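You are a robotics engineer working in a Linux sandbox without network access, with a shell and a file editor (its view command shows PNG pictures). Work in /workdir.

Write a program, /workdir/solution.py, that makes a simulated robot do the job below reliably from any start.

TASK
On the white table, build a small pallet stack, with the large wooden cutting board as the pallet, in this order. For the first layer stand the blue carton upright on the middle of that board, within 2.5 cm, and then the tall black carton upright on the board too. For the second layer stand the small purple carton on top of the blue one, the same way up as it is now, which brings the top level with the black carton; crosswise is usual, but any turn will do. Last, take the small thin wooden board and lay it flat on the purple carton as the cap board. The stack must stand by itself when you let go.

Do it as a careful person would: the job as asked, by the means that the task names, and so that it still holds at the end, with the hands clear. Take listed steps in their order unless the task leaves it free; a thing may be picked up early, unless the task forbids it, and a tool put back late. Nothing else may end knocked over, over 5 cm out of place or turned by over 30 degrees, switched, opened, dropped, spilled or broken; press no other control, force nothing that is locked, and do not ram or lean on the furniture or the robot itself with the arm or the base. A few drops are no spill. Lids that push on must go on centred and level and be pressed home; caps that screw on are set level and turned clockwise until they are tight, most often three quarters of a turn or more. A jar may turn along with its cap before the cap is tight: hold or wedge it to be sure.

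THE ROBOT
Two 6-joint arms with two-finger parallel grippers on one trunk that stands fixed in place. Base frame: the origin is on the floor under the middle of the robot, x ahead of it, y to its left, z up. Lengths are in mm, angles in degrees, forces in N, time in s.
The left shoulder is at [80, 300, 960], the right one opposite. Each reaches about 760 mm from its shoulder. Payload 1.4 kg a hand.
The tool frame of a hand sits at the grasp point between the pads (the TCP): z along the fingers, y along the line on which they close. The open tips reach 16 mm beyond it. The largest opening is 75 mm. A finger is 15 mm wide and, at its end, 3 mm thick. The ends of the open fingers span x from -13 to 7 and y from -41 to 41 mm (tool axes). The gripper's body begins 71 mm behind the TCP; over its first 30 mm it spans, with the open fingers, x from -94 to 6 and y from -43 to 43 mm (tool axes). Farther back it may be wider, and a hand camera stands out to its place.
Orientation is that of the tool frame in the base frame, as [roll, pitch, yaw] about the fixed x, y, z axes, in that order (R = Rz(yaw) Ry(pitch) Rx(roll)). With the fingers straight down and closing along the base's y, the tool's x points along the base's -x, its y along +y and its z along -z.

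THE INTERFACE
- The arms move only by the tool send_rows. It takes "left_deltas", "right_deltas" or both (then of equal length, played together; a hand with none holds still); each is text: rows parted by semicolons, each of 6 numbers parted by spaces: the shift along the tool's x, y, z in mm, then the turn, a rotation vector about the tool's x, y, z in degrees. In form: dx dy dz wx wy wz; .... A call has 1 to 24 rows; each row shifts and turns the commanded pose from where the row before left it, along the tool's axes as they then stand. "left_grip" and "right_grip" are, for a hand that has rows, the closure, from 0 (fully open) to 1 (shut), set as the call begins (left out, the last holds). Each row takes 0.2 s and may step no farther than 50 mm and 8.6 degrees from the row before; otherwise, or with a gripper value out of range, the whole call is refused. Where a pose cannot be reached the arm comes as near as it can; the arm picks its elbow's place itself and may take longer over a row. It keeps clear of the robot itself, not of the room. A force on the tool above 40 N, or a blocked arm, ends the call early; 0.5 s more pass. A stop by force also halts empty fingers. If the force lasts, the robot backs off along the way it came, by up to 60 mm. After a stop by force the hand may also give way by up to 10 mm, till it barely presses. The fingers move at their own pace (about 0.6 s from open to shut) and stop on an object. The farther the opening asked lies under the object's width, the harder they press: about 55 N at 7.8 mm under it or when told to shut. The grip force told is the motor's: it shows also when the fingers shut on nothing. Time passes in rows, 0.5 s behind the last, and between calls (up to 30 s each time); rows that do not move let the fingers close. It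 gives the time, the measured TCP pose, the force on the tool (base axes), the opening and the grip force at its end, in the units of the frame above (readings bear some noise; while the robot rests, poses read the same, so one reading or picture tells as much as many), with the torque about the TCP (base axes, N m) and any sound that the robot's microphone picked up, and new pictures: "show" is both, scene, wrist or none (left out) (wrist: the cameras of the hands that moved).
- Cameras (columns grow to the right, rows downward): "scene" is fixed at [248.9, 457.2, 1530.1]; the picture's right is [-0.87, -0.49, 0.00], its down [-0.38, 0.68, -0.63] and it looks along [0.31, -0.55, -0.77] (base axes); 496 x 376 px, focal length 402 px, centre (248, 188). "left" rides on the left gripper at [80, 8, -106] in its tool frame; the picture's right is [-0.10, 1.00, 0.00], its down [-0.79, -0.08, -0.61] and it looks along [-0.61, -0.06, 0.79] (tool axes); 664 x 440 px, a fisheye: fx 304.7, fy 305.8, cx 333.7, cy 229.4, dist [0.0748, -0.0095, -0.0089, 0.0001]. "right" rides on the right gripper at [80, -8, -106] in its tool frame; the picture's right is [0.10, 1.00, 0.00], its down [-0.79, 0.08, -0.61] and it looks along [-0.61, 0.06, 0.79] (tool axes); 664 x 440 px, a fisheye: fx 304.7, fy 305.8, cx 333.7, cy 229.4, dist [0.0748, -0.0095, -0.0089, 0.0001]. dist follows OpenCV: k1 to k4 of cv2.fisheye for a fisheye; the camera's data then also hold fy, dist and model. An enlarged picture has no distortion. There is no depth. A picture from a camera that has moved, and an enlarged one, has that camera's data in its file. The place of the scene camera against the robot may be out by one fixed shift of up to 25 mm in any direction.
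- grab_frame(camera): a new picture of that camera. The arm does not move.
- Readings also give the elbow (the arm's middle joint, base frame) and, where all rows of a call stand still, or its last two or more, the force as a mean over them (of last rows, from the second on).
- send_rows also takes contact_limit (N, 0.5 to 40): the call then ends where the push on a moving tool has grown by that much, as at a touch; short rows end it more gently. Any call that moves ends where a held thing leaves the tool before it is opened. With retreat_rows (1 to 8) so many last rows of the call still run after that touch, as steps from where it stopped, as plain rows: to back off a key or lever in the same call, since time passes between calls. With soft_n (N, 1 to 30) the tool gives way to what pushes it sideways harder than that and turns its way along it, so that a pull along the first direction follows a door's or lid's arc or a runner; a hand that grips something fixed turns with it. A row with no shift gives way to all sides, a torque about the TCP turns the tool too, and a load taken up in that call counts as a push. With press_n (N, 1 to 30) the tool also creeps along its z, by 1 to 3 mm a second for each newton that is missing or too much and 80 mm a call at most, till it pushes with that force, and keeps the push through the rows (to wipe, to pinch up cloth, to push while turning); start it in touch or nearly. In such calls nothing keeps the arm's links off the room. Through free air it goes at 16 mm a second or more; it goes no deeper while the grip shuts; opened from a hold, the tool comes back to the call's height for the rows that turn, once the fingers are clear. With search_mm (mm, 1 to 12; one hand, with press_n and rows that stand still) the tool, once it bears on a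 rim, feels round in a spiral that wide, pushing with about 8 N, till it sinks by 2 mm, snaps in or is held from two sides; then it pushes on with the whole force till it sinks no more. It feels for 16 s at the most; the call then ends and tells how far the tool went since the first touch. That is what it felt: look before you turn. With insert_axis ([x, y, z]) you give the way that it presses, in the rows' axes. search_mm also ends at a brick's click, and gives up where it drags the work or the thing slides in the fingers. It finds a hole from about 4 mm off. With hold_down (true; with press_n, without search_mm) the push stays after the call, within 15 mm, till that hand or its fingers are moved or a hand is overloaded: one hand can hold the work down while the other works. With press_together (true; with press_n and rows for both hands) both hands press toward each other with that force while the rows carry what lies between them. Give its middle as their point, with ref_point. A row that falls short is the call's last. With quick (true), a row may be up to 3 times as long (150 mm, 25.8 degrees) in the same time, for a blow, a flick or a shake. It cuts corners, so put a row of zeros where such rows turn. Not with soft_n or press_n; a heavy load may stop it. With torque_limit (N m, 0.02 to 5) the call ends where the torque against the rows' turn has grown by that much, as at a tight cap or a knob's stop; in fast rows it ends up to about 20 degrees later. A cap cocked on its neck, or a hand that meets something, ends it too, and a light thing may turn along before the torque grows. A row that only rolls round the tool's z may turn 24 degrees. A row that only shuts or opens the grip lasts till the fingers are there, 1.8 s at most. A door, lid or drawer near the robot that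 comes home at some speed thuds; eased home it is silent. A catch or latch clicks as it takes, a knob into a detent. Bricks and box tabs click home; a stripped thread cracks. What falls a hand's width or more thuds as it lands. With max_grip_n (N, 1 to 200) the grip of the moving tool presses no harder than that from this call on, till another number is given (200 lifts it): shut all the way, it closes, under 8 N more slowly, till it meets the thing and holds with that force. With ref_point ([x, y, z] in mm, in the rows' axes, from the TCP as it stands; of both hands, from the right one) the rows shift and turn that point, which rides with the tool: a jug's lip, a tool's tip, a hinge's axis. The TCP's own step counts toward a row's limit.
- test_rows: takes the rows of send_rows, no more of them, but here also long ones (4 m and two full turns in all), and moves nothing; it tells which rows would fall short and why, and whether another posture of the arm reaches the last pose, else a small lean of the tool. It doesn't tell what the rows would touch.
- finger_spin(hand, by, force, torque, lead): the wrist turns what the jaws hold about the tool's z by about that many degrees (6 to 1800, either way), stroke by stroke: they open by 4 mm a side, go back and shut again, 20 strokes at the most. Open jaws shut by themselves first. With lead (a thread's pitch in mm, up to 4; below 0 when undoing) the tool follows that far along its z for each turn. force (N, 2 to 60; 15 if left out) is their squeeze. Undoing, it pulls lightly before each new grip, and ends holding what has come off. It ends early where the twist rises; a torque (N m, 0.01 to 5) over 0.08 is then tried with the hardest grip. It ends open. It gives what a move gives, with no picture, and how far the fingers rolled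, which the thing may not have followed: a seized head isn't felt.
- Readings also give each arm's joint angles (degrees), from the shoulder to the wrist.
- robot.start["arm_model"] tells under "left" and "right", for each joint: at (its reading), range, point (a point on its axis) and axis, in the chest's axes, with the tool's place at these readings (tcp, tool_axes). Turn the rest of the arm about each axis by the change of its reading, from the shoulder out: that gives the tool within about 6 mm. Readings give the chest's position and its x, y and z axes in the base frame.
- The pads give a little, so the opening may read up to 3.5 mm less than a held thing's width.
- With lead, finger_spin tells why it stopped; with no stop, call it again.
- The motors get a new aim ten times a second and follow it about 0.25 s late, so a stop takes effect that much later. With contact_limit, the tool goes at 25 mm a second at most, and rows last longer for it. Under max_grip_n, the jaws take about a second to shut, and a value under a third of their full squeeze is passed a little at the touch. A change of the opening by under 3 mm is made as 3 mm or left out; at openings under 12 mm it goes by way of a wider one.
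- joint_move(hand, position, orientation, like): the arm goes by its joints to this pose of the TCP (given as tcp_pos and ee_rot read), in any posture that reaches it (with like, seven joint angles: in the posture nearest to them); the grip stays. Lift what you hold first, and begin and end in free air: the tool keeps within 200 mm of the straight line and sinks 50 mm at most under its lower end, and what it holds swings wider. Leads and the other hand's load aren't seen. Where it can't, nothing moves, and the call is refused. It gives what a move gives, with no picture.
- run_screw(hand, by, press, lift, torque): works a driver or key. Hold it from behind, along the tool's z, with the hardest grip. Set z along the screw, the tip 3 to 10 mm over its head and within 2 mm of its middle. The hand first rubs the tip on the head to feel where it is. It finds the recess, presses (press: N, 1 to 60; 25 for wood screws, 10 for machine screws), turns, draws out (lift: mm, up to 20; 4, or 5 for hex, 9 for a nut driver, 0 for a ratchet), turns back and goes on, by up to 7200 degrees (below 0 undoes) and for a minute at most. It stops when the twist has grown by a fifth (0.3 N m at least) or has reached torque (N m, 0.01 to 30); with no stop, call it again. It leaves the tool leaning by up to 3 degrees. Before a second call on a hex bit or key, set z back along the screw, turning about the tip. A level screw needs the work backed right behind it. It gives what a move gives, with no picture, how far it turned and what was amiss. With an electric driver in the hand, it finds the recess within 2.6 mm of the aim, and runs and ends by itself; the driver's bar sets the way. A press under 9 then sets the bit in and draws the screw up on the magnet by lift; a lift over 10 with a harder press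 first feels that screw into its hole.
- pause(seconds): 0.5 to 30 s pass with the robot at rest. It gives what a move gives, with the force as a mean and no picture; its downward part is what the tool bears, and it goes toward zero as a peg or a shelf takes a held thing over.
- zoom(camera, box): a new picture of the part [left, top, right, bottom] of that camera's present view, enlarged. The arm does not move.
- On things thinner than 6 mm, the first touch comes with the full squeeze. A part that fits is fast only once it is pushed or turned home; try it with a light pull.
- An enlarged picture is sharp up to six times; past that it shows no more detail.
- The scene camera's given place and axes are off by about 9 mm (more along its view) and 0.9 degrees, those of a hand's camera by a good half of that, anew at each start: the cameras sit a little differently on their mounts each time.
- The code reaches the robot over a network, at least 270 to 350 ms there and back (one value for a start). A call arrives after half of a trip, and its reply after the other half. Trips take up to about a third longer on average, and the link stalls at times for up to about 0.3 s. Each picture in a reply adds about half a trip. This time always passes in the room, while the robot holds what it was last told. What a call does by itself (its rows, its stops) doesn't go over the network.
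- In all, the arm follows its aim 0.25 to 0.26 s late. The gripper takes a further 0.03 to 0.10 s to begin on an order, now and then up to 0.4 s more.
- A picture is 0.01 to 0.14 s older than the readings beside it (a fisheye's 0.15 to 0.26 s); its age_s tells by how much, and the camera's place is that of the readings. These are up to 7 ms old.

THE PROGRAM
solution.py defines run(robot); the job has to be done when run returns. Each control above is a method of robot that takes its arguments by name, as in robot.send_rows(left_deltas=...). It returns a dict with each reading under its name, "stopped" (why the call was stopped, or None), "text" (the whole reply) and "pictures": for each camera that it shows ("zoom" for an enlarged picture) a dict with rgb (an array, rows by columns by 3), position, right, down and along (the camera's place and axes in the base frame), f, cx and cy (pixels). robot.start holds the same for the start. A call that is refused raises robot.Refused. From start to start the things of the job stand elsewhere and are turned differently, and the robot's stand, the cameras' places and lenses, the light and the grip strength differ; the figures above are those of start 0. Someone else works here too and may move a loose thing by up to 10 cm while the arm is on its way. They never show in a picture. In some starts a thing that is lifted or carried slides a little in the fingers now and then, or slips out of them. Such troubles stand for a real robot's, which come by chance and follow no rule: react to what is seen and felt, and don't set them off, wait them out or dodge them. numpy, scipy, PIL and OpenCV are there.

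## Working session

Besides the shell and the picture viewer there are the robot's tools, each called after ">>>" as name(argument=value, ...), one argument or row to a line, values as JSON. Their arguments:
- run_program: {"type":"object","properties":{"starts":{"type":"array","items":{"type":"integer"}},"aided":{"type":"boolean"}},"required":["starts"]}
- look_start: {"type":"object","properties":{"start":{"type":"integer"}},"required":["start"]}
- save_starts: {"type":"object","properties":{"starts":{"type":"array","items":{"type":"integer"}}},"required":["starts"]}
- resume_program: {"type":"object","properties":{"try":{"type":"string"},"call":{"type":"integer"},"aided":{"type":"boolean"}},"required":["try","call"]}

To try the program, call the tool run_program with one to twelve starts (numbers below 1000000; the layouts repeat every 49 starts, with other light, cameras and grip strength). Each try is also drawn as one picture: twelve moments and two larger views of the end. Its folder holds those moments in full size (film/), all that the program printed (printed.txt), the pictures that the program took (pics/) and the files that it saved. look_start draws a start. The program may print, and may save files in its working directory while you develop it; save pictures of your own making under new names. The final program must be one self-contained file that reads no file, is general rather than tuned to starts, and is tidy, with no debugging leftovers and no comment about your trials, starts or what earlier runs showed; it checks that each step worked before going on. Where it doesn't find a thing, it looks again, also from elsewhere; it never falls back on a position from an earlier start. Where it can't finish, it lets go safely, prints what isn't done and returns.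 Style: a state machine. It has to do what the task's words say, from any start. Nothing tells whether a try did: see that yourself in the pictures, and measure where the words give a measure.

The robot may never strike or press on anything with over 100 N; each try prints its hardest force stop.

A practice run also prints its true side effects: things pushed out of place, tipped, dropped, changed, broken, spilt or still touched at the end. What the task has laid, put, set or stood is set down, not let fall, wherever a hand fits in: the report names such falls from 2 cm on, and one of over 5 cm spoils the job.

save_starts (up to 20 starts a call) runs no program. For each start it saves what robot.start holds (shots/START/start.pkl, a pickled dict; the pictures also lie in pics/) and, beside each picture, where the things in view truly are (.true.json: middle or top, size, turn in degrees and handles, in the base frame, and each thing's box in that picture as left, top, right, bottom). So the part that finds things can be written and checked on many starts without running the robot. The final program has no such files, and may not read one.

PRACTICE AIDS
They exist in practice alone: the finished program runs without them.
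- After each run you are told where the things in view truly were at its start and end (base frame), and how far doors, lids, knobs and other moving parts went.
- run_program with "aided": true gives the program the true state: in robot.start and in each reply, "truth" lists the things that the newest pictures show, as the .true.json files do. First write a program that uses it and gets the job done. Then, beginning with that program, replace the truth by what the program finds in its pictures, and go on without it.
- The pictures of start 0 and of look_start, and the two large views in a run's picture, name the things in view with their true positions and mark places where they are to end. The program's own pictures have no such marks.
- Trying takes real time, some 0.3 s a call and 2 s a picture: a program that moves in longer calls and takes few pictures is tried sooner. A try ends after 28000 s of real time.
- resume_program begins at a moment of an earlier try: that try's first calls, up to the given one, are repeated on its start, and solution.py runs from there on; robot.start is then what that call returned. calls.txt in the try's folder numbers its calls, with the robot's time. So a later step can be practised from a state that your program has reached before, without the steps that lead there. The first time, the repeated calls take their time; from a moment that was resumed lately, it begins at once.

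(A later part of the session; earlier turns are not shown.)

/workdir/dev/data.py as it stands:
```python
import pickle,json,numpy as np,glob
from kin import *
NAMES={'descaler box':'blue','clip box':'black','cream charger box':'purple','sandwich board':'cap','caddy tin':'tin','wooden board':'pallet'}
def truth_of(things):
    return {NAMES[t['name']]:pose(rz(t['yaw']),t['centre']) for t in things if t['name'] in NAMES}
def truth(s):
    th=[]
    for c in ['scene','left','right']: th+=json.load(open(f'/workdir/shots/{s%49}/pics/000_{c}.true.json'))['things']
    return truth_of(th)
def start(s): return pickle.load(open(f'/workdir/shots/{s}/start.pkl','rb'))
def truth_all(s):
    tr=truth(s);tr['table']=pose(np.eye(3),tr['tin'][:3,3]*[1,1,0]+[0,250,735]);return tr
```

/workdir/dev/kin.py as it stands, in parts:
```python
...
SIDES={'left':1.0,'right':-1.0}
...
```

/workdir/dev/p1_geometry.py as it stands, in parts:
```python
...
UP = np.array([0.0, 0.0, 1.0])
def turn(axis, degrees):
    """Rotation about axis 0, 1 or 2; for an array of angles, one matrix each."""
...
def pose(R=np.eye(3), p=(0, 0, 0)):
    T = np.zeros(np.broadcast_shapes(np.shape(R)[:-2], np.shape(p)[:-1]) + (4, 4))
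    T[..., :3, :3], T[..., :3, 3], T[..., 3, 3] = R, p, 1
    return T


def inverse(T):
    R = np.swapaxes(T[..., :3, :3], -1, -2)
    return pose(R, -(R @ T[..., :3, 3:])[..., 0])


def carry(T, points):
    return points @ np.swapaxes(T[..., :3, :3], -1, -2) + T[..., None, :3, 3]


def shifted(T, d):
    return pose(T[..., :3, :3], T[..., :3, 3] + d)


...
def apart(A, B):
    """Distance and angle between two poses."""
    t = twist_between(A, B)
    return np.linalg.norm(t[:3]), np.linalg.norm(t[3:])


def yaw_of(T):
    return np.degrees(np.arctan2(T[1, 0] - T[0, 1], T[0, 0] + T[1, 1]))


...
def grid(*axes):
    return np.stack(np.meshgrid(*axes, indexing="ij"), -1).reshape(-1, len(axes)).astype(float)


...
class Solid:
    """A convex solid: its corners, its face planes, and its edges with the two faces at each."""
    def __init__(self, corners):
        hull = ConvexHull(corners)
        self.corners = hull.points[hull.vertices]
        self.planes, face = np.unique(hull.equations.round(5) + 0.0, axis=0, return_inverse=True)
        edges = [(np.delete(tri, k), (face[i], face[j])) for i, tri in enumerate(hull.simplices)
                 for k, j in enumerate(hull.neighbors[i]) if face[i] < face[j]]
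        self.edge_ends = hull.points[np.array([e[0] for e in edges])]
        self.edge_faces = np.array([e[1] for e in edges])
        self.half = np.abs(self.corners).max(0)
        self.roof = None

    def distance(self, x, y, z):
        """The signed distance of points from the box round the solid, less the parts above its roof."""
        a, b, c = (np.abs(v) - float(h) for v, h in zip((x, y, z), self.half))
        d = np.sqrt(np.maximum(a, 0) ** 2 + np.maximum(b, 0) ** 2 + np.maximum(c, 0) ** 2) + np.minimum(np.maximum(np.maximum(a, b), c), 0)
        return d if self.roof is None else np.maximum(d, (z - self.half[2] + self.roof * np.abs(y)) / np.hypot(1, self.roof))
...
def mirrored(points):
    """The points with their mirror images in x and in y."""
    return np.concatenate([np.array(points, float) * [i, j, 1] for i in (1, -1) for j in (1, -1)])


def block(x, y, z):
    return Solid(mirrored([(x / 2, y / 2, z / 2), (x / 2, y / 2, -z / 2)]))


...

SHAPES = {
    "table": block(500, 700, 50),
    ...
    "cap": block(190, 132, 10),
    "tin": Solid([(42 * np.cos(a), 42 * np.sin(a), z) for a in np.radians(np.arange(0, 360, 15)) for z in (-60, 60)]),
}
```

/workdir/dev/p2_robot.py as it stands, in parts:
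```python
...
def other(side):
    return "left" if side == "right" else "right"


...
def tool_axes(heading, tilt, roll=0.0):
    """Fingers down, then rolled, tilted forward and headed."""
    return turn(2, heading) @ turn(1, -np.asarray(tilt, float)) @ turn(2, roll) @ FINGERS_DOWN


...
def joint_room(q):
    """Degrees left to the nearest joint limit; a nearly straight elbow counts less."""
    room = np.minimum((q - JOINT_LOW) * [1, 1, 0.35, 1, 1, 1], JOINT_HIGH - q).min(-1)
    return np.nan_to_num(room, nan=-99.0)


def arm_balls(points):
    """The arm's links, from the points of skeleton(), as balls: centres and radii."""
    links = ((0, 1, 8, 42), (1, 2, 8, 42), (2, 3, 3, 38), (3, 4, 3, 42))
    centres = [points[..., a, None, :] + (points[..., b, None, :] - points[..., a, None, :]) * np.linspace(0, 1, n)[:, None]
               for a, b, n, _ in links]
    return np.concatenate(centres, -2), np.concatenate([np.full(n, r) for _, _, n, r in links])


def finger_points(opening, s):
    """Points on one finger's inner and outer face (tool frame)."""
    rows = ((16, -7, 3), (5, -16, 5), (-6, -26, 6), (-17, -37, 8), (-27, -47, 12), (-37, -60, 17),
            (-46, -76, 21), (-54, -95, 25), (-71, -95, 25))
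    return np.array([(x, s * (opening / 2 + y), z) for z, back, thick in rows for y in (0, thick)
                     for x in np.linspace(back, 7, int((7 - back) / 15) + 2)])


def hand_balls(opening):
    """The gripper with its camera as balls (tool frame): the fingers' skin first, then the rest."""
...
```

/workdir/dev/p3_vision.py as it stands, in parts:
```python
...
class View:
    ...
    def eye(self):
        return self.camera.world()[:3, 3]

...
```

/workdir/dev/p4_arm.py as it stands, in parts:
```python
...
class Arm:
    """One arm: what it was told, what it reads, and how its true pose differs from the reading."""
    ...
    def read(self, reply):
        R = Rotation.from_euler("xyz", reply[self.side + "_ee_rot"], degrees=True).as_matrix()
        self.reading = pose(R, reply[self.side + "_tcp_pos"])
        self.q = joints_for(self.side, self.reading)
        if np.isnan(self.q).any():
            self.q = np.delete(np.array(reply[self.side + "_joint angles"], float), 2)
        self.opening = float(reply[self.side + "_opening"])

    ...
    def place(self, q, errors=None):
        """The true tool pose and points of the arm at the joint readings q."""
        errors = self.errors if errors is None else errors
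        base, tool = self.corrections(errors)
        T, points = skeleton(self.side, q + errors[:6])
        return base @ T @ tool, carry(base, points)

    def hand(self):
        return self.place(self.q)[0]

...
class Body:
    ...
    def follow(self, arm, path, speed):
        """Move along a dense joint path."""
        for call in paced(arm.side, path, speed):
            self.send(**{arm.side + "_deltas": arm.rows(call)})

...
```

```bash
cd /workdir; python - <<'E'
p='dev/p1_geometry.py';s=open(p).read()
s=s.replace('''        self.roof = None

    def distance(self, x, y, z):
        """The signed distance of points from the box round the solid, less the parts above its roof."""
        a, b, c = (np.abs(v) - float(h) for v, h in zip((x, y, z), self.half))
''','''        self.roof, self.round = None, False

    def distance(self, x, y, z):
        """The signed distance of points from the box or cylinder round the solid, less the parts above its roof."""
        if self.round:
            x, y = np.hypot(x, y), 0 * y
        a, b, c = (np.abs(v) - float(h) for v, h in zip((x, y, z), self.half))
''')
s=s.replace('''SHAPES = {''','''def cylinder(diameter, z):
    solid = Solid([turn(2, angle) @ (diameter / 2, 0, h) for angle in range(0, 360, 15) for h in (-z / 2, z / 2)])
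    solid.round = True
    return solid


SHAPES = {''')
s=s.replace('''Solid([(42 * np.cos(a), 42 * np.sin(a), z) for a in np.radians(np.arange(0, 360, 15)) for z in (-60, 60)]),''','cylinder(84, 120),')
open(p,'w').write(s)
E
cat > dev/p5_plan.py <<'E'
from p4_arm import *  #DEV
from scipy.sparse.csgraph import dijkstra


# ---------------------------------------------------------------- keeping clear

STEPS = ("blue", "black", "purple", "cap")
SUPPORT = {"blue": "pallet", "black": "pallet", "purple": "blue", "cap": "purple"}
OPENING = {"blue": 72.0, "black": FULL_OPENING, "purple": 58.0, "cap": 52.0}
HOVER = 20.0                    # how high a thing is held over what it leaves or is to stand on
SKINS = {name: SHAPES[name].skin() for name in STEPS}


def fixed_box(xs, ys, zs):
    low, high = np.transpose([xs, ys, zs])
    return block(*(high - low)), pose(p=(low + high) / 2)


STAND = [fixed_box((-150, 155), (-460, 460), (500, 875)), fixed_box((-100, 60), (-60, 60), (800, 1800))]
BESIDE_TABLE = [fixed_box((270, 900), (-1500, 1500), (-700, 1500)),         # the wall behind it
                fixed_box((-400, 270), (-500, 1200), (-700, -30)),          # all that lies well under its top
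                fixed_box((-270, 270), (-1200, -490), (-700, 170)),         # the rack to its right
                fixed_box((-270, 270), (-1200, -600), (-700, 700))]         # what stands on that rack
UNSEEN = [fixed_box((300, 1200), (-480, 400), (500, 965)), fixed_box((300, 1200), (-1000, 0), (500, 905))]


def watch_pose(side):
    """Where an idle hand waits: out of the way, with the table in view."""
    return pose(tool_axes(-33 * SIDES[side], 38), (300, 480 * SIDES[side], 1020))


def body_balls(arm, q, opening):
    """The arm and its hand at the joint readings q (..., 6), as balls."""
    T, points = arm.place(q)
    (hand, hand_radii), (links, link_radii) = hand_balls(opening), arm_balls(points)
    return np.concatenate([carry(T, hand), links], -2), np.r_[hand_radii, link_radii]


def gap(solids, centres, radii=0):
    """The least distance from each set of balls (..., k, 3) to the solids."""
    flat = np.ascontiguousarray(centres.reshape(-1, 3).T, np.float32)
    least = np.full(flat.shape[1], 500, np.float32)
    for solid, T in solids:
        A = inverse(T).astype(np.float32)
        least = np.minimum(least, solid.distance(*(A[:3, :3] @ flat + A[:3, 3:])))
    return (least.reshape(centres.shape[:-1]) - radii).min(-1)


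class Room:
    """What one arm has to keep clear of: the things at these places, the furniture, and the other arm."""

    def __init__(self, arm, idle, places):
        self.arm, self.places = arm, places
        self.solids = {name: (SHAPES[name], T) for name, T in places.items()}
        self.furniture = STAND + ([(s, places["table"] @ T) for s, T in BESIDE_TABLE] if places else UNSEEN)
        centres, radii = body_balls(idle, idle.joints(watch_pose(idle.side)), FULL_OPENING)
        self.furniture.append(fixed_box(*np.transpose([(centres - radii[:, None]).min(0), (centres + radii[:, None]).max(0)])))

    def without(self, *names):
        return [s for name, s in self.solids.items() if name not in names] + self.furniture

    def arm_gap(self, q, opening, ignore=None):
        return np.concatenate([np.zeros(0)] + [gap(self.without(ignore), *body_balls(self.arm, q[i:i + 100], opening))
                                               for i in range(0, len(q), 100)])

    def load_gap(self, name, poses):
        """The room round a carried thing. It may pass lower over the table and the pallet."""
        skin = carry(poses, SKINS[name])
        return np.minimum(gap(self.without(name, "table", "pallet"), skin), 2 * gap([self.solids["table"], self.solids["pallet"]], skin))


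# ---------------------------------------------------------------- routes

class Course:
    """The ways of an empty hand. Its states are joint readings."""

    WEIGHTS = np.array([9.0, 9.0, 7.0, 4.0, 3.5, 2.5])         # mm of travel for a unit of state

    def __init__(self, room):
        self.room, self.arm = room, room.arm

    def joints(self, states):
        return states

    def gaps(self, states, q):
        return self.room.arm_gap(q, self.arm.opening)

    def toll(self, states):
        return np.ones(len(states))

    def room_at(self, states):
        """The clearance in each state; far below zero where the arm can't take it."""
        q = self.joints(states)
        ok = joint_room(q) > -0.5
        room = np.full(len(states), -999.0)
        if ok.any():
            room[ok] = self.gaps(states[ok], q[ok])
        return room

    def between(self, a, b):
        return np.linspace(a, b, int(np.linalg.norm((b - a) * self.WEIGHTS) / 12) + 2)

    def route(self, start, goals):
        """Waypoints from the start to one of the goals, with as much room as can be had; None if there are none."""
        ends = np.r_[[start], goals]
        room = self.room_at(ends)
        rng = np.random.default_rng(0)
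        for margin in (35, 22, 12):
            def passable(states):
                distance = np.linalg.norm((states[:, None] - ends) * self.WEIGHTS, axis=2)
                return self.room_at(states) >= np.minimum(margin, (np.maximum(room, -30) - 2 + margin / 250 * distance).min(1))

            def sound(a, b):
                states = self.between(a, b)
                return np.abs(np.diff(self.joints(states), axis=0)).max() < 14 and passable(states[1:]).all()

            for goal in ends[1:]:
                if sound(start, goal):
                    return [start, goal]
            t = rng.uniform(-0.4, 1.4, (900, 1)).clip(0, 1)
            samples = start + t * (ends[rng.integers(1, len(ends), 900)] - start)
            samples += rng.normal(size=samples.shape) * rng.choice([20, 50, 110], (900, 1)) / self.WEIGHTS
            found = self.cheapest(np.r_[ends, samples[passable(samples)][:250]], len(ends), sound)
            if found is not None:
                return found
        return None

    def cheapest(self, nodes, ends, sound):
        """The cheapest chain of sound links from node 0 to one of the other ends. Links are tested as they come up."""
        toll = self.toll(nodes)
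        length = np.linalg.norm((nodes[:, None] - nodes) * self.WEIGHTS, axis=2)
        cost = (length + length ** 2 / 1500) * (toll[:, None] + toll) / 2 + 60
        tested = set()
        for _ in range(400):
            total, previous = dijkstra(cost, indices=0, return_predecessors=True)
            chain = [1 + int(total[1:ends].argmin())]
            if np.isinf(total[chain[0]]):
                break
            while chain[0]:
                chain.insert(0, int(previous[chain[0]]))
            links = [link for link in zip(chain, chain[1:]) if link not in tested]
            tested.update(links)
            broken = [(a, b) for a, b in links if not sound(nodes[a], nodes[b])]
            for a, b in broken:
                cost[a, b] = cost[b, a] = np.inf
            if not broken:
                return list(nodes[chain])
        return None


class LoadedCourse(Course):
    """The ways of a hand that carries a thing, upright and low. Its states are the thing's place, yaw and lean."""

    WEIGHTS = np.array([1.0, 1.0, 1.0, 2.5, 20.0, 20.0])

    def __init__(self, room, name, grasp):
        super().__init__(room)
        self.name, self.grasp = name, grasp

    @staticmethod
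    def poses(states):
        return pose(turn(2, states[:, 3]) @ turn(1, states[:, 4]) @ turn(0, states[:, 5]), states[:, :3])

    @staticmethod
    def state(T):
        return np.r_[T[:3, 3], Rotation.from_matrix(T[:3, :3]).as_euler("ZYX", degrees=True)]

    def joints(self, states):
        return self.arm.joints(self.poses(states) @ self.grasp)

    def gaps(self, states, q):
        return np.minimum(self.room.arm_gap(q, self.arm.opening, self.name), self.room.load_gap(self.name, self.poses(states)))

    def toll(self, states):
        return 1 + (states[:, 2] - states[:, 2].min()) / 80 + np.hypot(states[:, 4], states[:, 5]) / 10

    def route_between(self, start, goal):
        """Waypoints from one pose of the thing to another, turning it either way round."""
        start, goal = self.state(start), self.state(goal)
        swing = (goal[3] - start[3] + 180) % 360 - 180
        swings = [swing] + ([swing - 360 * np.sign(swing)] if abs(swing) > 90 else [])
        return self.route(start, [np.r_[goal[:3], start[3] + s, goal[4:]] for s in swings])


# ---------------------------------------------------------------- grasps

def carton_grasps(name, depth, offsets):
    """Tool poses on a carton, across its narrow side, and what each costs."""
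    options = grid((0, 180), range(-50, 81, 10), offsets)
    heading, tilt, back = options.T
    places = (turn(2, heading) @ np.c_[-back, 0 * back, 0 * back + SHAPES[name].half[2] - depth][..., None])[..., 0]
    return pose(tool_axes(heading, tilt), places), ((tilt - 15) / 55) ** 2 + (back / 12) ** 2


def board_grasps(name, inset):
    """Level tool poses round a board's rim, with one finger above it and one below, and what each costs."""
    x, y = SHAPES[name].half[:2] - inset
    poses, costs = [], []
    for p in np.unique(mirrored([(x, 0, 0), (x, y / 2, 0), (x, y, 0), (0.7 * x, y, 0), (0, y, 0)]) + 0.0, axis=0):
        for heading in range(0, 360, 10):
            ahead, aside, _ = -p @ turn(2, heading)
            if ahead > 0.6 * abs(aside):
                poses += [pose(tool_axes(heading, 90, roll), p) for roll in (90, -90)]
                costs += 2 * [(ahead / 90) ** 2 + (aside / 35) ** 2]
    return np.array(poses), np.array(costs)


def body_gap(name, poses):
    """How far all of the hand but its fingers stays from a thing, for tool poses in the thing's frame."""
    centres, radii = hand_balls(OPENING[name])
    return gap([(SHAPES[name], np.eye(4))], carry(poses, centres[radii > 0]), radii[radii > 0])


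def roomy(name, poses, costs):
    ok = body_gap(name, poses) > 7
    return poses[ok], costs[ok]


GRASPS = {"blue": roomy("blue", *carton_grasps("blue", 24, (0, 12, 24))),
          "black": roomy("black", *carton_grasps("black", 42, (0, 15))),
          "purple": roomy("purple", *carton_grasps("purple", 18, (-30, -15, 0, 15, 30))),
          "cap": roomy("cap", *board_grasps("cap", 22))}


def entries(name, grasps):
    """For each grasp, the ways for the open hand to come in, in the thing's frame: the tool's pose there (g, w), the
    shift from there to where the fingers are clear (g, w), and the costs. On a board the tool may dip a little."""
    slant, dip = grid((0, -55, 45), (0, 5, 10) if name == "cap" else (0,)).T
    R = grasps[:, None, :3, :3]
    inner = grasps[:, None] @ pose(turn(0, dip * np.sign(grasps[:, 2, 1])[:, None]))
    ways = R @ np.c_[np.sin(np.radians(slant)), 0 * slant, -np.cos(np.radians(slant))][..., None]
    lengths = np.arange(20.0, 131, 10)
    slid = pose(R[:, :, None], grasps[:, None, None, :3, 3] + ways[:, :, None, :, 0] * lengths[:, None])
    blade = finger_points(0, 1)
    clear = gap([(SHAPES[name], np.eye(4))], carry(slid, blade[blade[:, 1] == 0])) > 14
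    clear &= np.logical_and.accumulate(body_gap(name, slid) > 4, 2)
    costs = np.where(clear.any(2), 0.3 * (slant != 0) + (dip / 5) ** 2 / 2 + lengths[clear.argmax(2)] / 100, np.inf)
    return inner, ways[..., 0] * lengths[clear.argmax(2)][..., None], costs


def shortfall(value, least, ample, scale):
    """A cost that begins under an ample value and is infinite under the least."""
    return np.where(value < least, np.inf, (np.maximum(ample - value, 0) / scale) ** 2)


def berths(room, name, poses, grasps):
    """The cheapest way in to each grasp of a thing at each pose: its cost, and the tool's inner and outer pose."""
    inner, way, cost = entries(name, grasps)
    stages = np.stack([shifted(inner, f * way) for f in (0, 1, 0.5)], 2)
    T = poses[None, :, None, None] @ stages[:, None]
    T = np.concatenate([T, shifted(T[:, :, :, :1], HOVER * UP)], 3)
    q = room.arm.joints(T)
    cost = cost[:, None] + shortfall(joint_room(q).min(3), 2, 12, 6)
    for stage in range(4):
        live = np.isfinite(cost)
        cost[live] += 0.35 * shortfall(room.arm_gap(q[live][:, stage], OPENING[name], name), 5, 28, 8)
    best = np.take_along_axis(T, cost.argmin(2)[:, :, None, None, None, None], 2)[:, :, 0]
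    return cost.min(2), best[:, :, 0], best[:, :, 1]


# ---------------------------------------------------------------- places

def standing(name, support, T, x, y, yaw):
    """Poses of a thing upright on a support at pose T, at these places and turns in the support's axes."""
    level = pose(turn(2, yaw_of(T)), T[:3, 3])
    return level @ pose(turn(2, yaw), np.stack(np.broadcast_arrays(x, y, SHAPES[support].half[2] + SHAPES[name].half[2]), -1))


def footprint(name, yaw):
    """Half the extent in x and y of a thing that is turned by yaw."""
    return np.abs(turn(2, yaw)[..., :2, :2]) @ SHAPES[name].half[:2]


def stack_spots(name, places):
    """The poses in which a thing may join the stack, and what each costs."""
    support = SUPPORT[name]
    if name == "black":
        u, v, yaw = grid((-1, -0.6, 0, 0.6, 1), (-1, 0, 1), range(0, 360, 15)).T
        x, y = (np.c_[u, v] * (SHAPES[support].half[:2] - 15 - footprint(name, yaw))).T
        poses = standing(name, support, places[support], x, y, yaw)
        to_left = (poses[:, 1, 3] - places[support][1, 3]) / 100
        return poses, shortfall(np.hypot(x, y), 60, 110, 25) + 0.6 * (yaw % 90 > 0) + 0.5 * (1 - to_left)
    offsets = [(0, 0)] + ([(12, 0), (-12, 0), (0, 12), (0, -12)] if name == "blue" else [])
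    x, y, yaw = np.array([(*offset, a) for offset in offsets for a in range(0, 360, 10 if name == "cap" else 15)], float).T
    return standing(name, support, places[support], x, y, yaw), np.hypot(x, y) / 3 + 0.4 * (yaw % 90 > 0)


def waiting_spots(name, places):
    """Poses in which a thing may wait, and what each costs: a carton on the table, the first also on the pallet,
    and the cap board elsewhere on its tin."""
    if name == "cap":
        bearing, yaw = grid(range(0, 360, 45), range(0, 360, 15)).T
        spots = [standing(name, "tin", places["tin"], *(22 * turn(2, bearing)[:, :2, 0].T), yaw)]
    else:
        spots = []
        for support in ("table", "pallet") if name == STEPS[0] else ("table",):
            x, y = SHAPES[support].half[:2] - np.hypot(*SHAPES[name].half[:2]) - 8
            spread = grid(np.linspace(-x, x, int(x / 22) + 1), np.linspace(-y, y, int(y / 22) + 2), range(0, 360, 30))
            poses = standing(name, support, places[support], *spread.T)
            spots.append(poses[(support == "pallet") | (gap([(SHAPES["pallet"], places["pallet"])], carry(poses, SKINS[name])) > 12)])
    poses = np.concatenate(spots)
    return poses, np.linalg.norm(poses[:, :3, 3] - places[name][:3, 3], axis=1) / 200


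def crowding(name, poses, places):
    """The cost of other things being near a thing at each of these poses; what lies under it doesn't count."""
    under = (name, "table", "pallet", SUPPORT[name]) + (("tin",) if name == "cap" else ())
    room = gap([(SHAPES[n], T) for n, T in places.items() if n not in under], carry(poses, SKINS[name]))
    return shortfall(room, 5, 16, 5) if name == "cap" else shortfall(room, 12, 30, 10)


class Move:
    """One thing taken by one arm in one grasp to one pose, on the stack or aside."""

    def __init__(self, cost, side, name, grasp, target, serves):
        self.cost, self.side, self.name, self.grasp, self.target = cost, side, name, grasp, target
        self.serves = serves            # for a move aside, the thing for which it makes way


class Planner:
    """Chooses arms, grasps and places."""

    def __init__(self, arms):
        self.arms = arms

    def room(self, side, places):
        return Room(self.arms[side], self.arms[other(side)], places)

    def berth(self, side, name, T, grasp, places):
        """The cost, the inner and the outer tool pose for one grasp of a thing at pose T."""
        return [x[0, 0] for x in berths(self.room(side, places), name, T[None], grasp[None])]

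    def picks(self, side, name, places):
        """The best grasps of a thing where it stands, and their costs."""
        grasps, costs = GRASPS[name]
        costs = costs + berths(self.room(side, places), name, places[name][None], grasps)[0][:, 0]
        best = np.argsort(costs)[:min(24, np.isfinite(costs).sum())]
        return grasps[best], costs[best]

    def moves(self, name, places, poses, costs, held=None, serves=None):
        """The ways to bring a thing to these poses, cheapest first. held is (side, grasp) once it is in a hand."""
        costs = costs + crowding(name, poses, places)
        poses, costs = poses[np.isfinite(costs)], costs[np.isfinite(costs)]
        found = []
        for side in [held[0]] if held else SIDES:
            grasps, picks = (held[1][None], np.zeros(1)) if held else self.picks(side, name, places)
            if len(grasps) and len(poses):
                total = picks[:, None] + costs + berths(self.room(side, places), name, poses, grasps)[0]
                found += [Move(total[g, p], side, name, grasps[g], poses[p], serves) for p, g in enumerate(total.argmin(0))
                          if np.isfinite(total[g, p])]
        return sorted(found, key=lambda move: move.cost)

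    def stackings(self, name, places, held=None):
        return self.moves(name, places, *stack_spots(name, places), held)

    def outlook(self, steps, places):
        """What these steps would cost, each done in its cheapest way; one that has no way counts much."""
        total = 0.0
        for name in steps:
            moves = self.stackings(name, places)
            total += moves[0].cost if moves else 60
            places = {**places, name: moves[0].target if moves else stack_spots(name, places)[0][0]}
        return total

    def ranked(self, moves, steps, places, count):
        """The cheapest few moves that differ in their targets, in the order of their cost with the steps that follow."""
        few = []
        for move in moves:
            alike = [apart(move.target, m.target) for m in few if m.side == move.side]
            if len(few) < count and not any(d < 45 and (a < 25 or move.name == "black") for d, a in alike):
                few.append(move)
        for move in few:
            move.cost += self.outlook(steps, {**places, move.name: move.target})
        return sorted(few, key=lambda move: move.cost)

    def direct(self, name, places, held=None):
        """The best moves of a thing onto the stack."""
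        later = STEPS[STEPS.index(name) + 1:] if name != STEPS[0] else ()
        return self.ranked(self.stackings(name, places, held), later, places, 6)

    def detours(self, name, places):
        """The best moves aside, of the thing itself or of one in its way, after which the thing can be stacked."""
        found = [move for mover in STEPS[STEPS.index(name):] for move in self.asides(mover, name, places)]
        return sorted(found, key=lambda move: move.cost)

    def asides(self, mover, name, places, held=None):
        poses, costs = waiting_spots(mover, places)
        if mover != name:
            costs = costs + self.hindrance(mover, poses, name, places)
        if mover != "cap" or mover == name:
            live = np.isfinite(costs + crowding(mover, poses, places))
            poses, costs = poses[live], costs[live] + self.onward(mover, poses[live], places)
        best = np.argsort(costs)[:min(300, np.isfinite(costs).sum())]
        moves = self.moves(mover, places, poses[best], costs[best], held, name) if len(best) else []
        return [move for move in self.ranked(moves, STEPS[STEPS.index(name):STEPS.index(mover) + 1], places, 5) if move.cost < 60]

    def hindrance(self, mover, spots, name, places):
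        """What stacking the named thing would cost with another one at each of these spots."""
        rest = {n: T for n, T in places.items() if n != mover}
        best = np.full(len(spots), np.inf)
        for side in SIDES:
            grasps, picks = self.picks(side, name, rest)
            if len(grasps):
                room, (poses, costs) = self.room(side, rest), stack_spots(name, rest)
                picks = picks + (costs + berths(room, name, poses, grasps)[0]).min(1)
                _, inner, outer = berths(room, name, rest[name][None], grasps)
                for g in np.flatnonzero(np.isfinite(picks)):
                    centres, radii = body_balls(room.arm, room.arm.joints(np.r_[inner[g], outer[g]]), OPENING[name])
                    near = gap([(SHAPES[mover], np.eye(4))], carry(inverse(spots), centres.reshape(-1, 3)), np.tile(radii, 2))
                    best = np.minimum(best, picks[g] + shortfall(near, 6, 45, 15))
        return best

    def onward(self, name, spots, places):
        """What it would cost to stack a thing from each of these spots."""
        poses, costs = stack_spots(name, places)
        costs = costs + crowding(name, poses, places)
        few = np.argsort(costs)[:60]
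        grasps, own = GRASPS[name]
        grasps, own = grasps[own < 3], own[own < 3]
        best = np.full(len(spots), np.inf)
        for side in SIDES if len(spots) else ():
            room = self.room(side, places)
            ends = own + (costs[few] + berths(room, name, poses[few], grasps)[0]).min(1)
            for g in np.argsort(ends)[:min(40 if name == "cap" else 10, np.isfinite(ends).sum())]:
                best = np.minimum(best, ends[g] + berths(room, name, spots, grasps[g:g + 1])[0][0])
        return best
E
cat > /tmp/plan.py <<'E'
import sys,time;sys.path.insert(0,'/workdir/dev')
from data import truth_all,start
from p5_plan import *
def desc(m,P,pl):
    T=P[m.name]@m.grasp;z=T[:3,2];a=pl.berth(m.side,m.name,P[m.name],m.grasp,P);b=pl.berth(m.side,m.name,m.target,m.grasp,P)
    if m.name=='cap': x='h%d d%d/%d'%(np.degrees(np.arctan2(z[1],z[0])),round(np.degrees(-a[1][2,2])),round(np.degrees(-b[1][2,2])))
    else: x='t%d b%d'%(round(np.degrees(np.arcsin(-m.grasp[2,0]))),abs(m.grasp[0,3]))
    return '%s%s %s %.1f/%.1f %s'%('*' if m.serves else '',m.name[:3],m.side[0],a[0],b[0],x)
for s in map(int,sys.argv[1:]):
    d=start(s);arms={k:Arm(k,d) for k in SIDES};pl=Planner(arms);P=truth_all(s);out=[];t0=time.process_time()
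    for name in STEPS:
        for it in range(3):
            ms=pl.direct(name,P) or pl.detours(name,P)
            if not ms: out.append('FAIL '+name);break
            m=ms[0]
            out.append(desc(m,P,pl));P={**P,m.name:m.target}
            if not m.serves: break
        if not ms: break
    print(s,'%.0fs'%(time.process_time()-t0),' | '.join(out),flush=True)
E
export OMP_NUM_THREADS=1 OPENBLAS_NUM_THREADS=1; time (python /tmp/plan.py $(seq 0 19) > /tmp/o1 2>&1 & python /tmp/plan.py $(seq 20 39) >/tmp/o2 2>&1; wait); cat /tmp/o1 /tmp/o2
```

```text
0 5s *bla l 0.9/0.9 t40 b0 | blu l 0.9/1.0 t70 b0 | bla r 0.9/0.9 t40 b0 | pur r 0.8/0.9 t50 b0 | cap r 1.6/1.2 h-10 d5/0
1 5s blu l 1.5/0.8 t40 b0 | bla r 0.7/0.7 t80 b0 | pur r 0.6/0.7 t30 b0 | cap r 1.2/0.9 h-30 d5/0
2 4s blu l 0.9/0.8 t60 b0 | bla l 0.8/1.0 t60 b0 | pur r 0.8/1.0 t50 b0 | cap l 0.9/0.7 h-50 d0/0
3 13s *bla l 0.8/0.8 t20 b0 | blu l 0.8/0.8 t50 b0 | bla l 0.9/0.9 t50 b0 | *pur r 6.1/0.8 t-40 b15 | pur l 0.8/1.2 t50 b0 | cap l 1.0/1.5 h-40 d0/0
4 3s blu l 0.9/0.8 t60 b0 | bla l 0.9/0.9 t50 b0 | pur r 7.2/1.2 t40 b15 | cap r 1.2/0.7 h-40 d5/0
5 5s *blu l 1.6/0.9 t70 b0 | blu r 0.8/0.8 t60 b0 | bla r 0.7/0.7 t80 b0 | pur r 1.0/1.7 t60 b0 | cap r 0.9/1.2 h-30 d0/0
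6 5s blu l 0.8/0.8 t50 b0 | bla l 1.1/0.9 t30 b0 | *cap r 3.9/4.3 h29 d10/10 | pur r 3.8/1.1 t-30 b15 | cap r 3.1/2.4 h-25 d10/5
7 3s blu l 1.1/0.9 t70 b0 | bla l 1.0/1.0 t40 b0 | pur r 1.3/1.9 t-40 b15 | cap r 1.2/1.4 h-30 d5/0
8 8s *blu l 3.6/1.5 t10 b24 | blu r 0.8/0.8 t40 b0 | bla l 0.9/0.9 t50 b0 | FAIL purple
9 3s blu l 0.8/0.8 t60 b0 | bla l 0.8/0.8 t60 b0 | pur r 3.1/0.7 t60 b15 | cap r 1.2/1.5 h-30 d5/0
10 5s blu l 0.9/0.8 t50 b0 | bla l 0.9/0.9 t30 b0 | pur r 2.7/0.7 t60 b15 | cap l 0.7/0.9 h-30 d0/0
11 6s blu l 8.7/0.8 t40 b0 | bla r 0.8/0.7 t80 b0 | pur r 1.4/0.8 t50 b0 | cap l 0.7/1.2 h-40 d0/0
12 4s blu l 7.6/0.8 t40 b0 | bla l 1.0/1.0 t40 b0 | pur r 2.5/0.6 t60 b30 | cap r 1.2/1.5 h-30 d0/0
13 7s *bla l 0.8/0.8 t60 b0 | blu l 0.8/0.8 t60 b0 | bla l 0.8/0.8 t60 b0 | pur r 0.8/1.4 t50 b0 | cap r 1.4/1.6 h-30 d5/0
14 4s blu l 3.6/0.8 t40 b0 | bla l 0.9/1.0 t40 b0 | pur r 3.8/1.4 t-40 b15 | cap r 2.6/1.4 h20 d10/5
15 7s *bla r 0.8/0.8 t70 b0 | blu l 0.8/0.8 t50 b0 | bla r 0.8/0.8 t60 b0 | pur r 1.7/1.0 t60 b0 | cap r 1.2/1.5 h-30 d5/0
16 5s blu l 0.9/0.8 t60 b0 | bla l 0.8/0.8 t60 b0 | pur r 1.3/0.8 t50 b0 | cap l 1.8/1.0 h-50 d0/0
17 11s *bla r 1.0/0.9 t40 b0 | blu l 0.7/0.7 t30 b0 | bla r 0.8/1.0 t20 b0 | pur r 0.7/0.8 t-40 b0 | cap r 1.7/1.7 h-50 d5/5
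18 5s blu l 0.8/0.8 t60 b0 | bla l 0.8/0.8 t60 b0 | pur r 1.5/0.8 t60 b0 | cap l 1.1/1.0 h-50 d0/0
19 5s blu l 0.9/0.9 t70 b0 | bla l 1.0/0.9 t40 b0 | pur r 0.8/1.0 t60 b0 | cap r 1.2/1.5 h-30 d0/0
20 4s blu l 0.8/0.9 t60 b0 | bla r 0.8/0.8 t70 b0 | pur r 0.8/1.1 t70 b0 | cap r 0.9/1.5 h-30 d0/0
21 7s *bla l 0.9/0.9 t30 b0 | blu l 0.8/0.9 t50 b0 | bla l 0.9/0.9 t30 b0 | pur r 1.6/0.8 t60 b0 | cap r 1.5/2.2 h-40 d5/5
22 8s *bla l 0.8/0.8 t20 b0 | blu l 0.8/0.8 t60 b0 | bla l 0.9/0.9 t40 b0 | pur r 0.7/0.8 t40 b0 | cap r 2.3/1.8 h-30 d5/0
23 4s blu l 4.3/0.9 t70 b0 | bla l 0.9/0.9 t30 b0 | pur r 1.8/1.1 t-40 b0 | cap r 1.4/1.4 h-50 d5/5
24 2s blu l 8.8/0.8 t60 b0 | bla l 0.8/0.8 t70 b0 | pur r 4.0/1.3 t50 b0 | cap r 1.5/1.7 h40 d5/0
25 6s *bla l 0.9/0.9 t30 b0 | blu l 0.9/1.0 t70 b0 | bla l 0.8/0.8 t70 b0 | pur r 0.8/0.8 t50 b0 | cap r 1.1/1.6 h20 d5/0
26 3s blu l 0.9/0.8 t60 b0 | bla l 1.0/0.9 t50 b0 | pur r 0.8/1.2 t50 b0 | cap r 3.1/0.7 h-19 d10/0
27 8s *bla l 1.0/0.8 t60 b0 | blu l 0.8/0.8 t40 b0 | bla l 0.8/0.8 t60 b0 | pur r 1.2/0.7 t60 b15 | cap r 1.4/2.2 h40 d5/5
28 3s blu l 0.8/0.8 t60 b0 | bla l 0.8/0.8 t60 b0 | pur r 0.7/0.8 t40 b0 | cap r 1.2/2.3 h-30 d5/5
29 5s blu l 1.1/0.8 t60 b0 | bla l 0.8/0.8 t20 b0 | pur r 1.5/1.0 t50 b0 | cap r 1.4/1.0 h29 d5/0
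30 3s blu l 0.9/0.8 t60 b0 | bla r 0.8/0.8 t60 b0 | pur r 1.1/1.3 t60 b0 | cap r 1.2/1.5 h-30 d0/0
31 8s *bla l 1.1/0.9 t40 b0 | blu l 0.8/0.8 t60 b0 | bla l 0.8/0.8 t20 b0 | pur r 1.2/0.7 t50 b15 | cap r 2.6/2.5 h-19 d10/5
32 9s *blu l 1.2/0.6 t10 b12 | blu r 0.8/0.8 t40 b0 | bla r 1.1/0.9 t40 b0 | pur r 0.8/0.8 t50 b0 | cap r 1.4/2.1 h-40 d5/5
33 5s blu l 1.0/0.8 t60 b0 | bla l 0.9/1.1 t30 b0 | pur r 0.7/0.7 t40 b0 | cap r 1.2/1.4 h-30 d5/5
34 4s blu l 0.9/0.8 t40 b0 | bla l 0.8/0.8 t20 b0 | pur r 1.2/0.8 t-40 b0 | cap r 2.6/1.8 h-19 d10/5
35 7s *bla l 0.9/0.9 t30 b0 | blu l 0.9/1.6 t70 b0 | bla l 0.8/0.8 t60 b0 | pur r 1.1/1.2 t50 b0 | cap r 2.1/2.0 h-30 d5/0
36 3s blu l 2.2/0.8 t50 b0 | bla l 0.8/0.8 t60 b0 | pur r 0.9/1.0 t40 b0 | cap r 1.2/1.8 h-40 d5/5
37 4s blu l 9.5/0.8 t60 b12 | bla r 2.7/0.7 t80 b0 | pur r 0.6/0.7 t30 b0 | cap r 1.0/0.6 h10 d0/0
38 8s *bla l 0.9/0.9 t40 b0 | blu l 0.9/0.9 t60 b0 | bla l 0.9/0.9 t50 b0 | pur r 1.8/0.8 t60 b0 | cap r 1.4/1.4 h29 d5/0
39 5s blu l 0.8/0.8 t40 b0 | bla r 0.9/0.9 t40 b0 | pur r 0.6/0.6 t20 b0 | cap r 3.6/0.8 h10 d10/0
real	1m53.081s
user	3m20.081s
sys	0m16.669s
```

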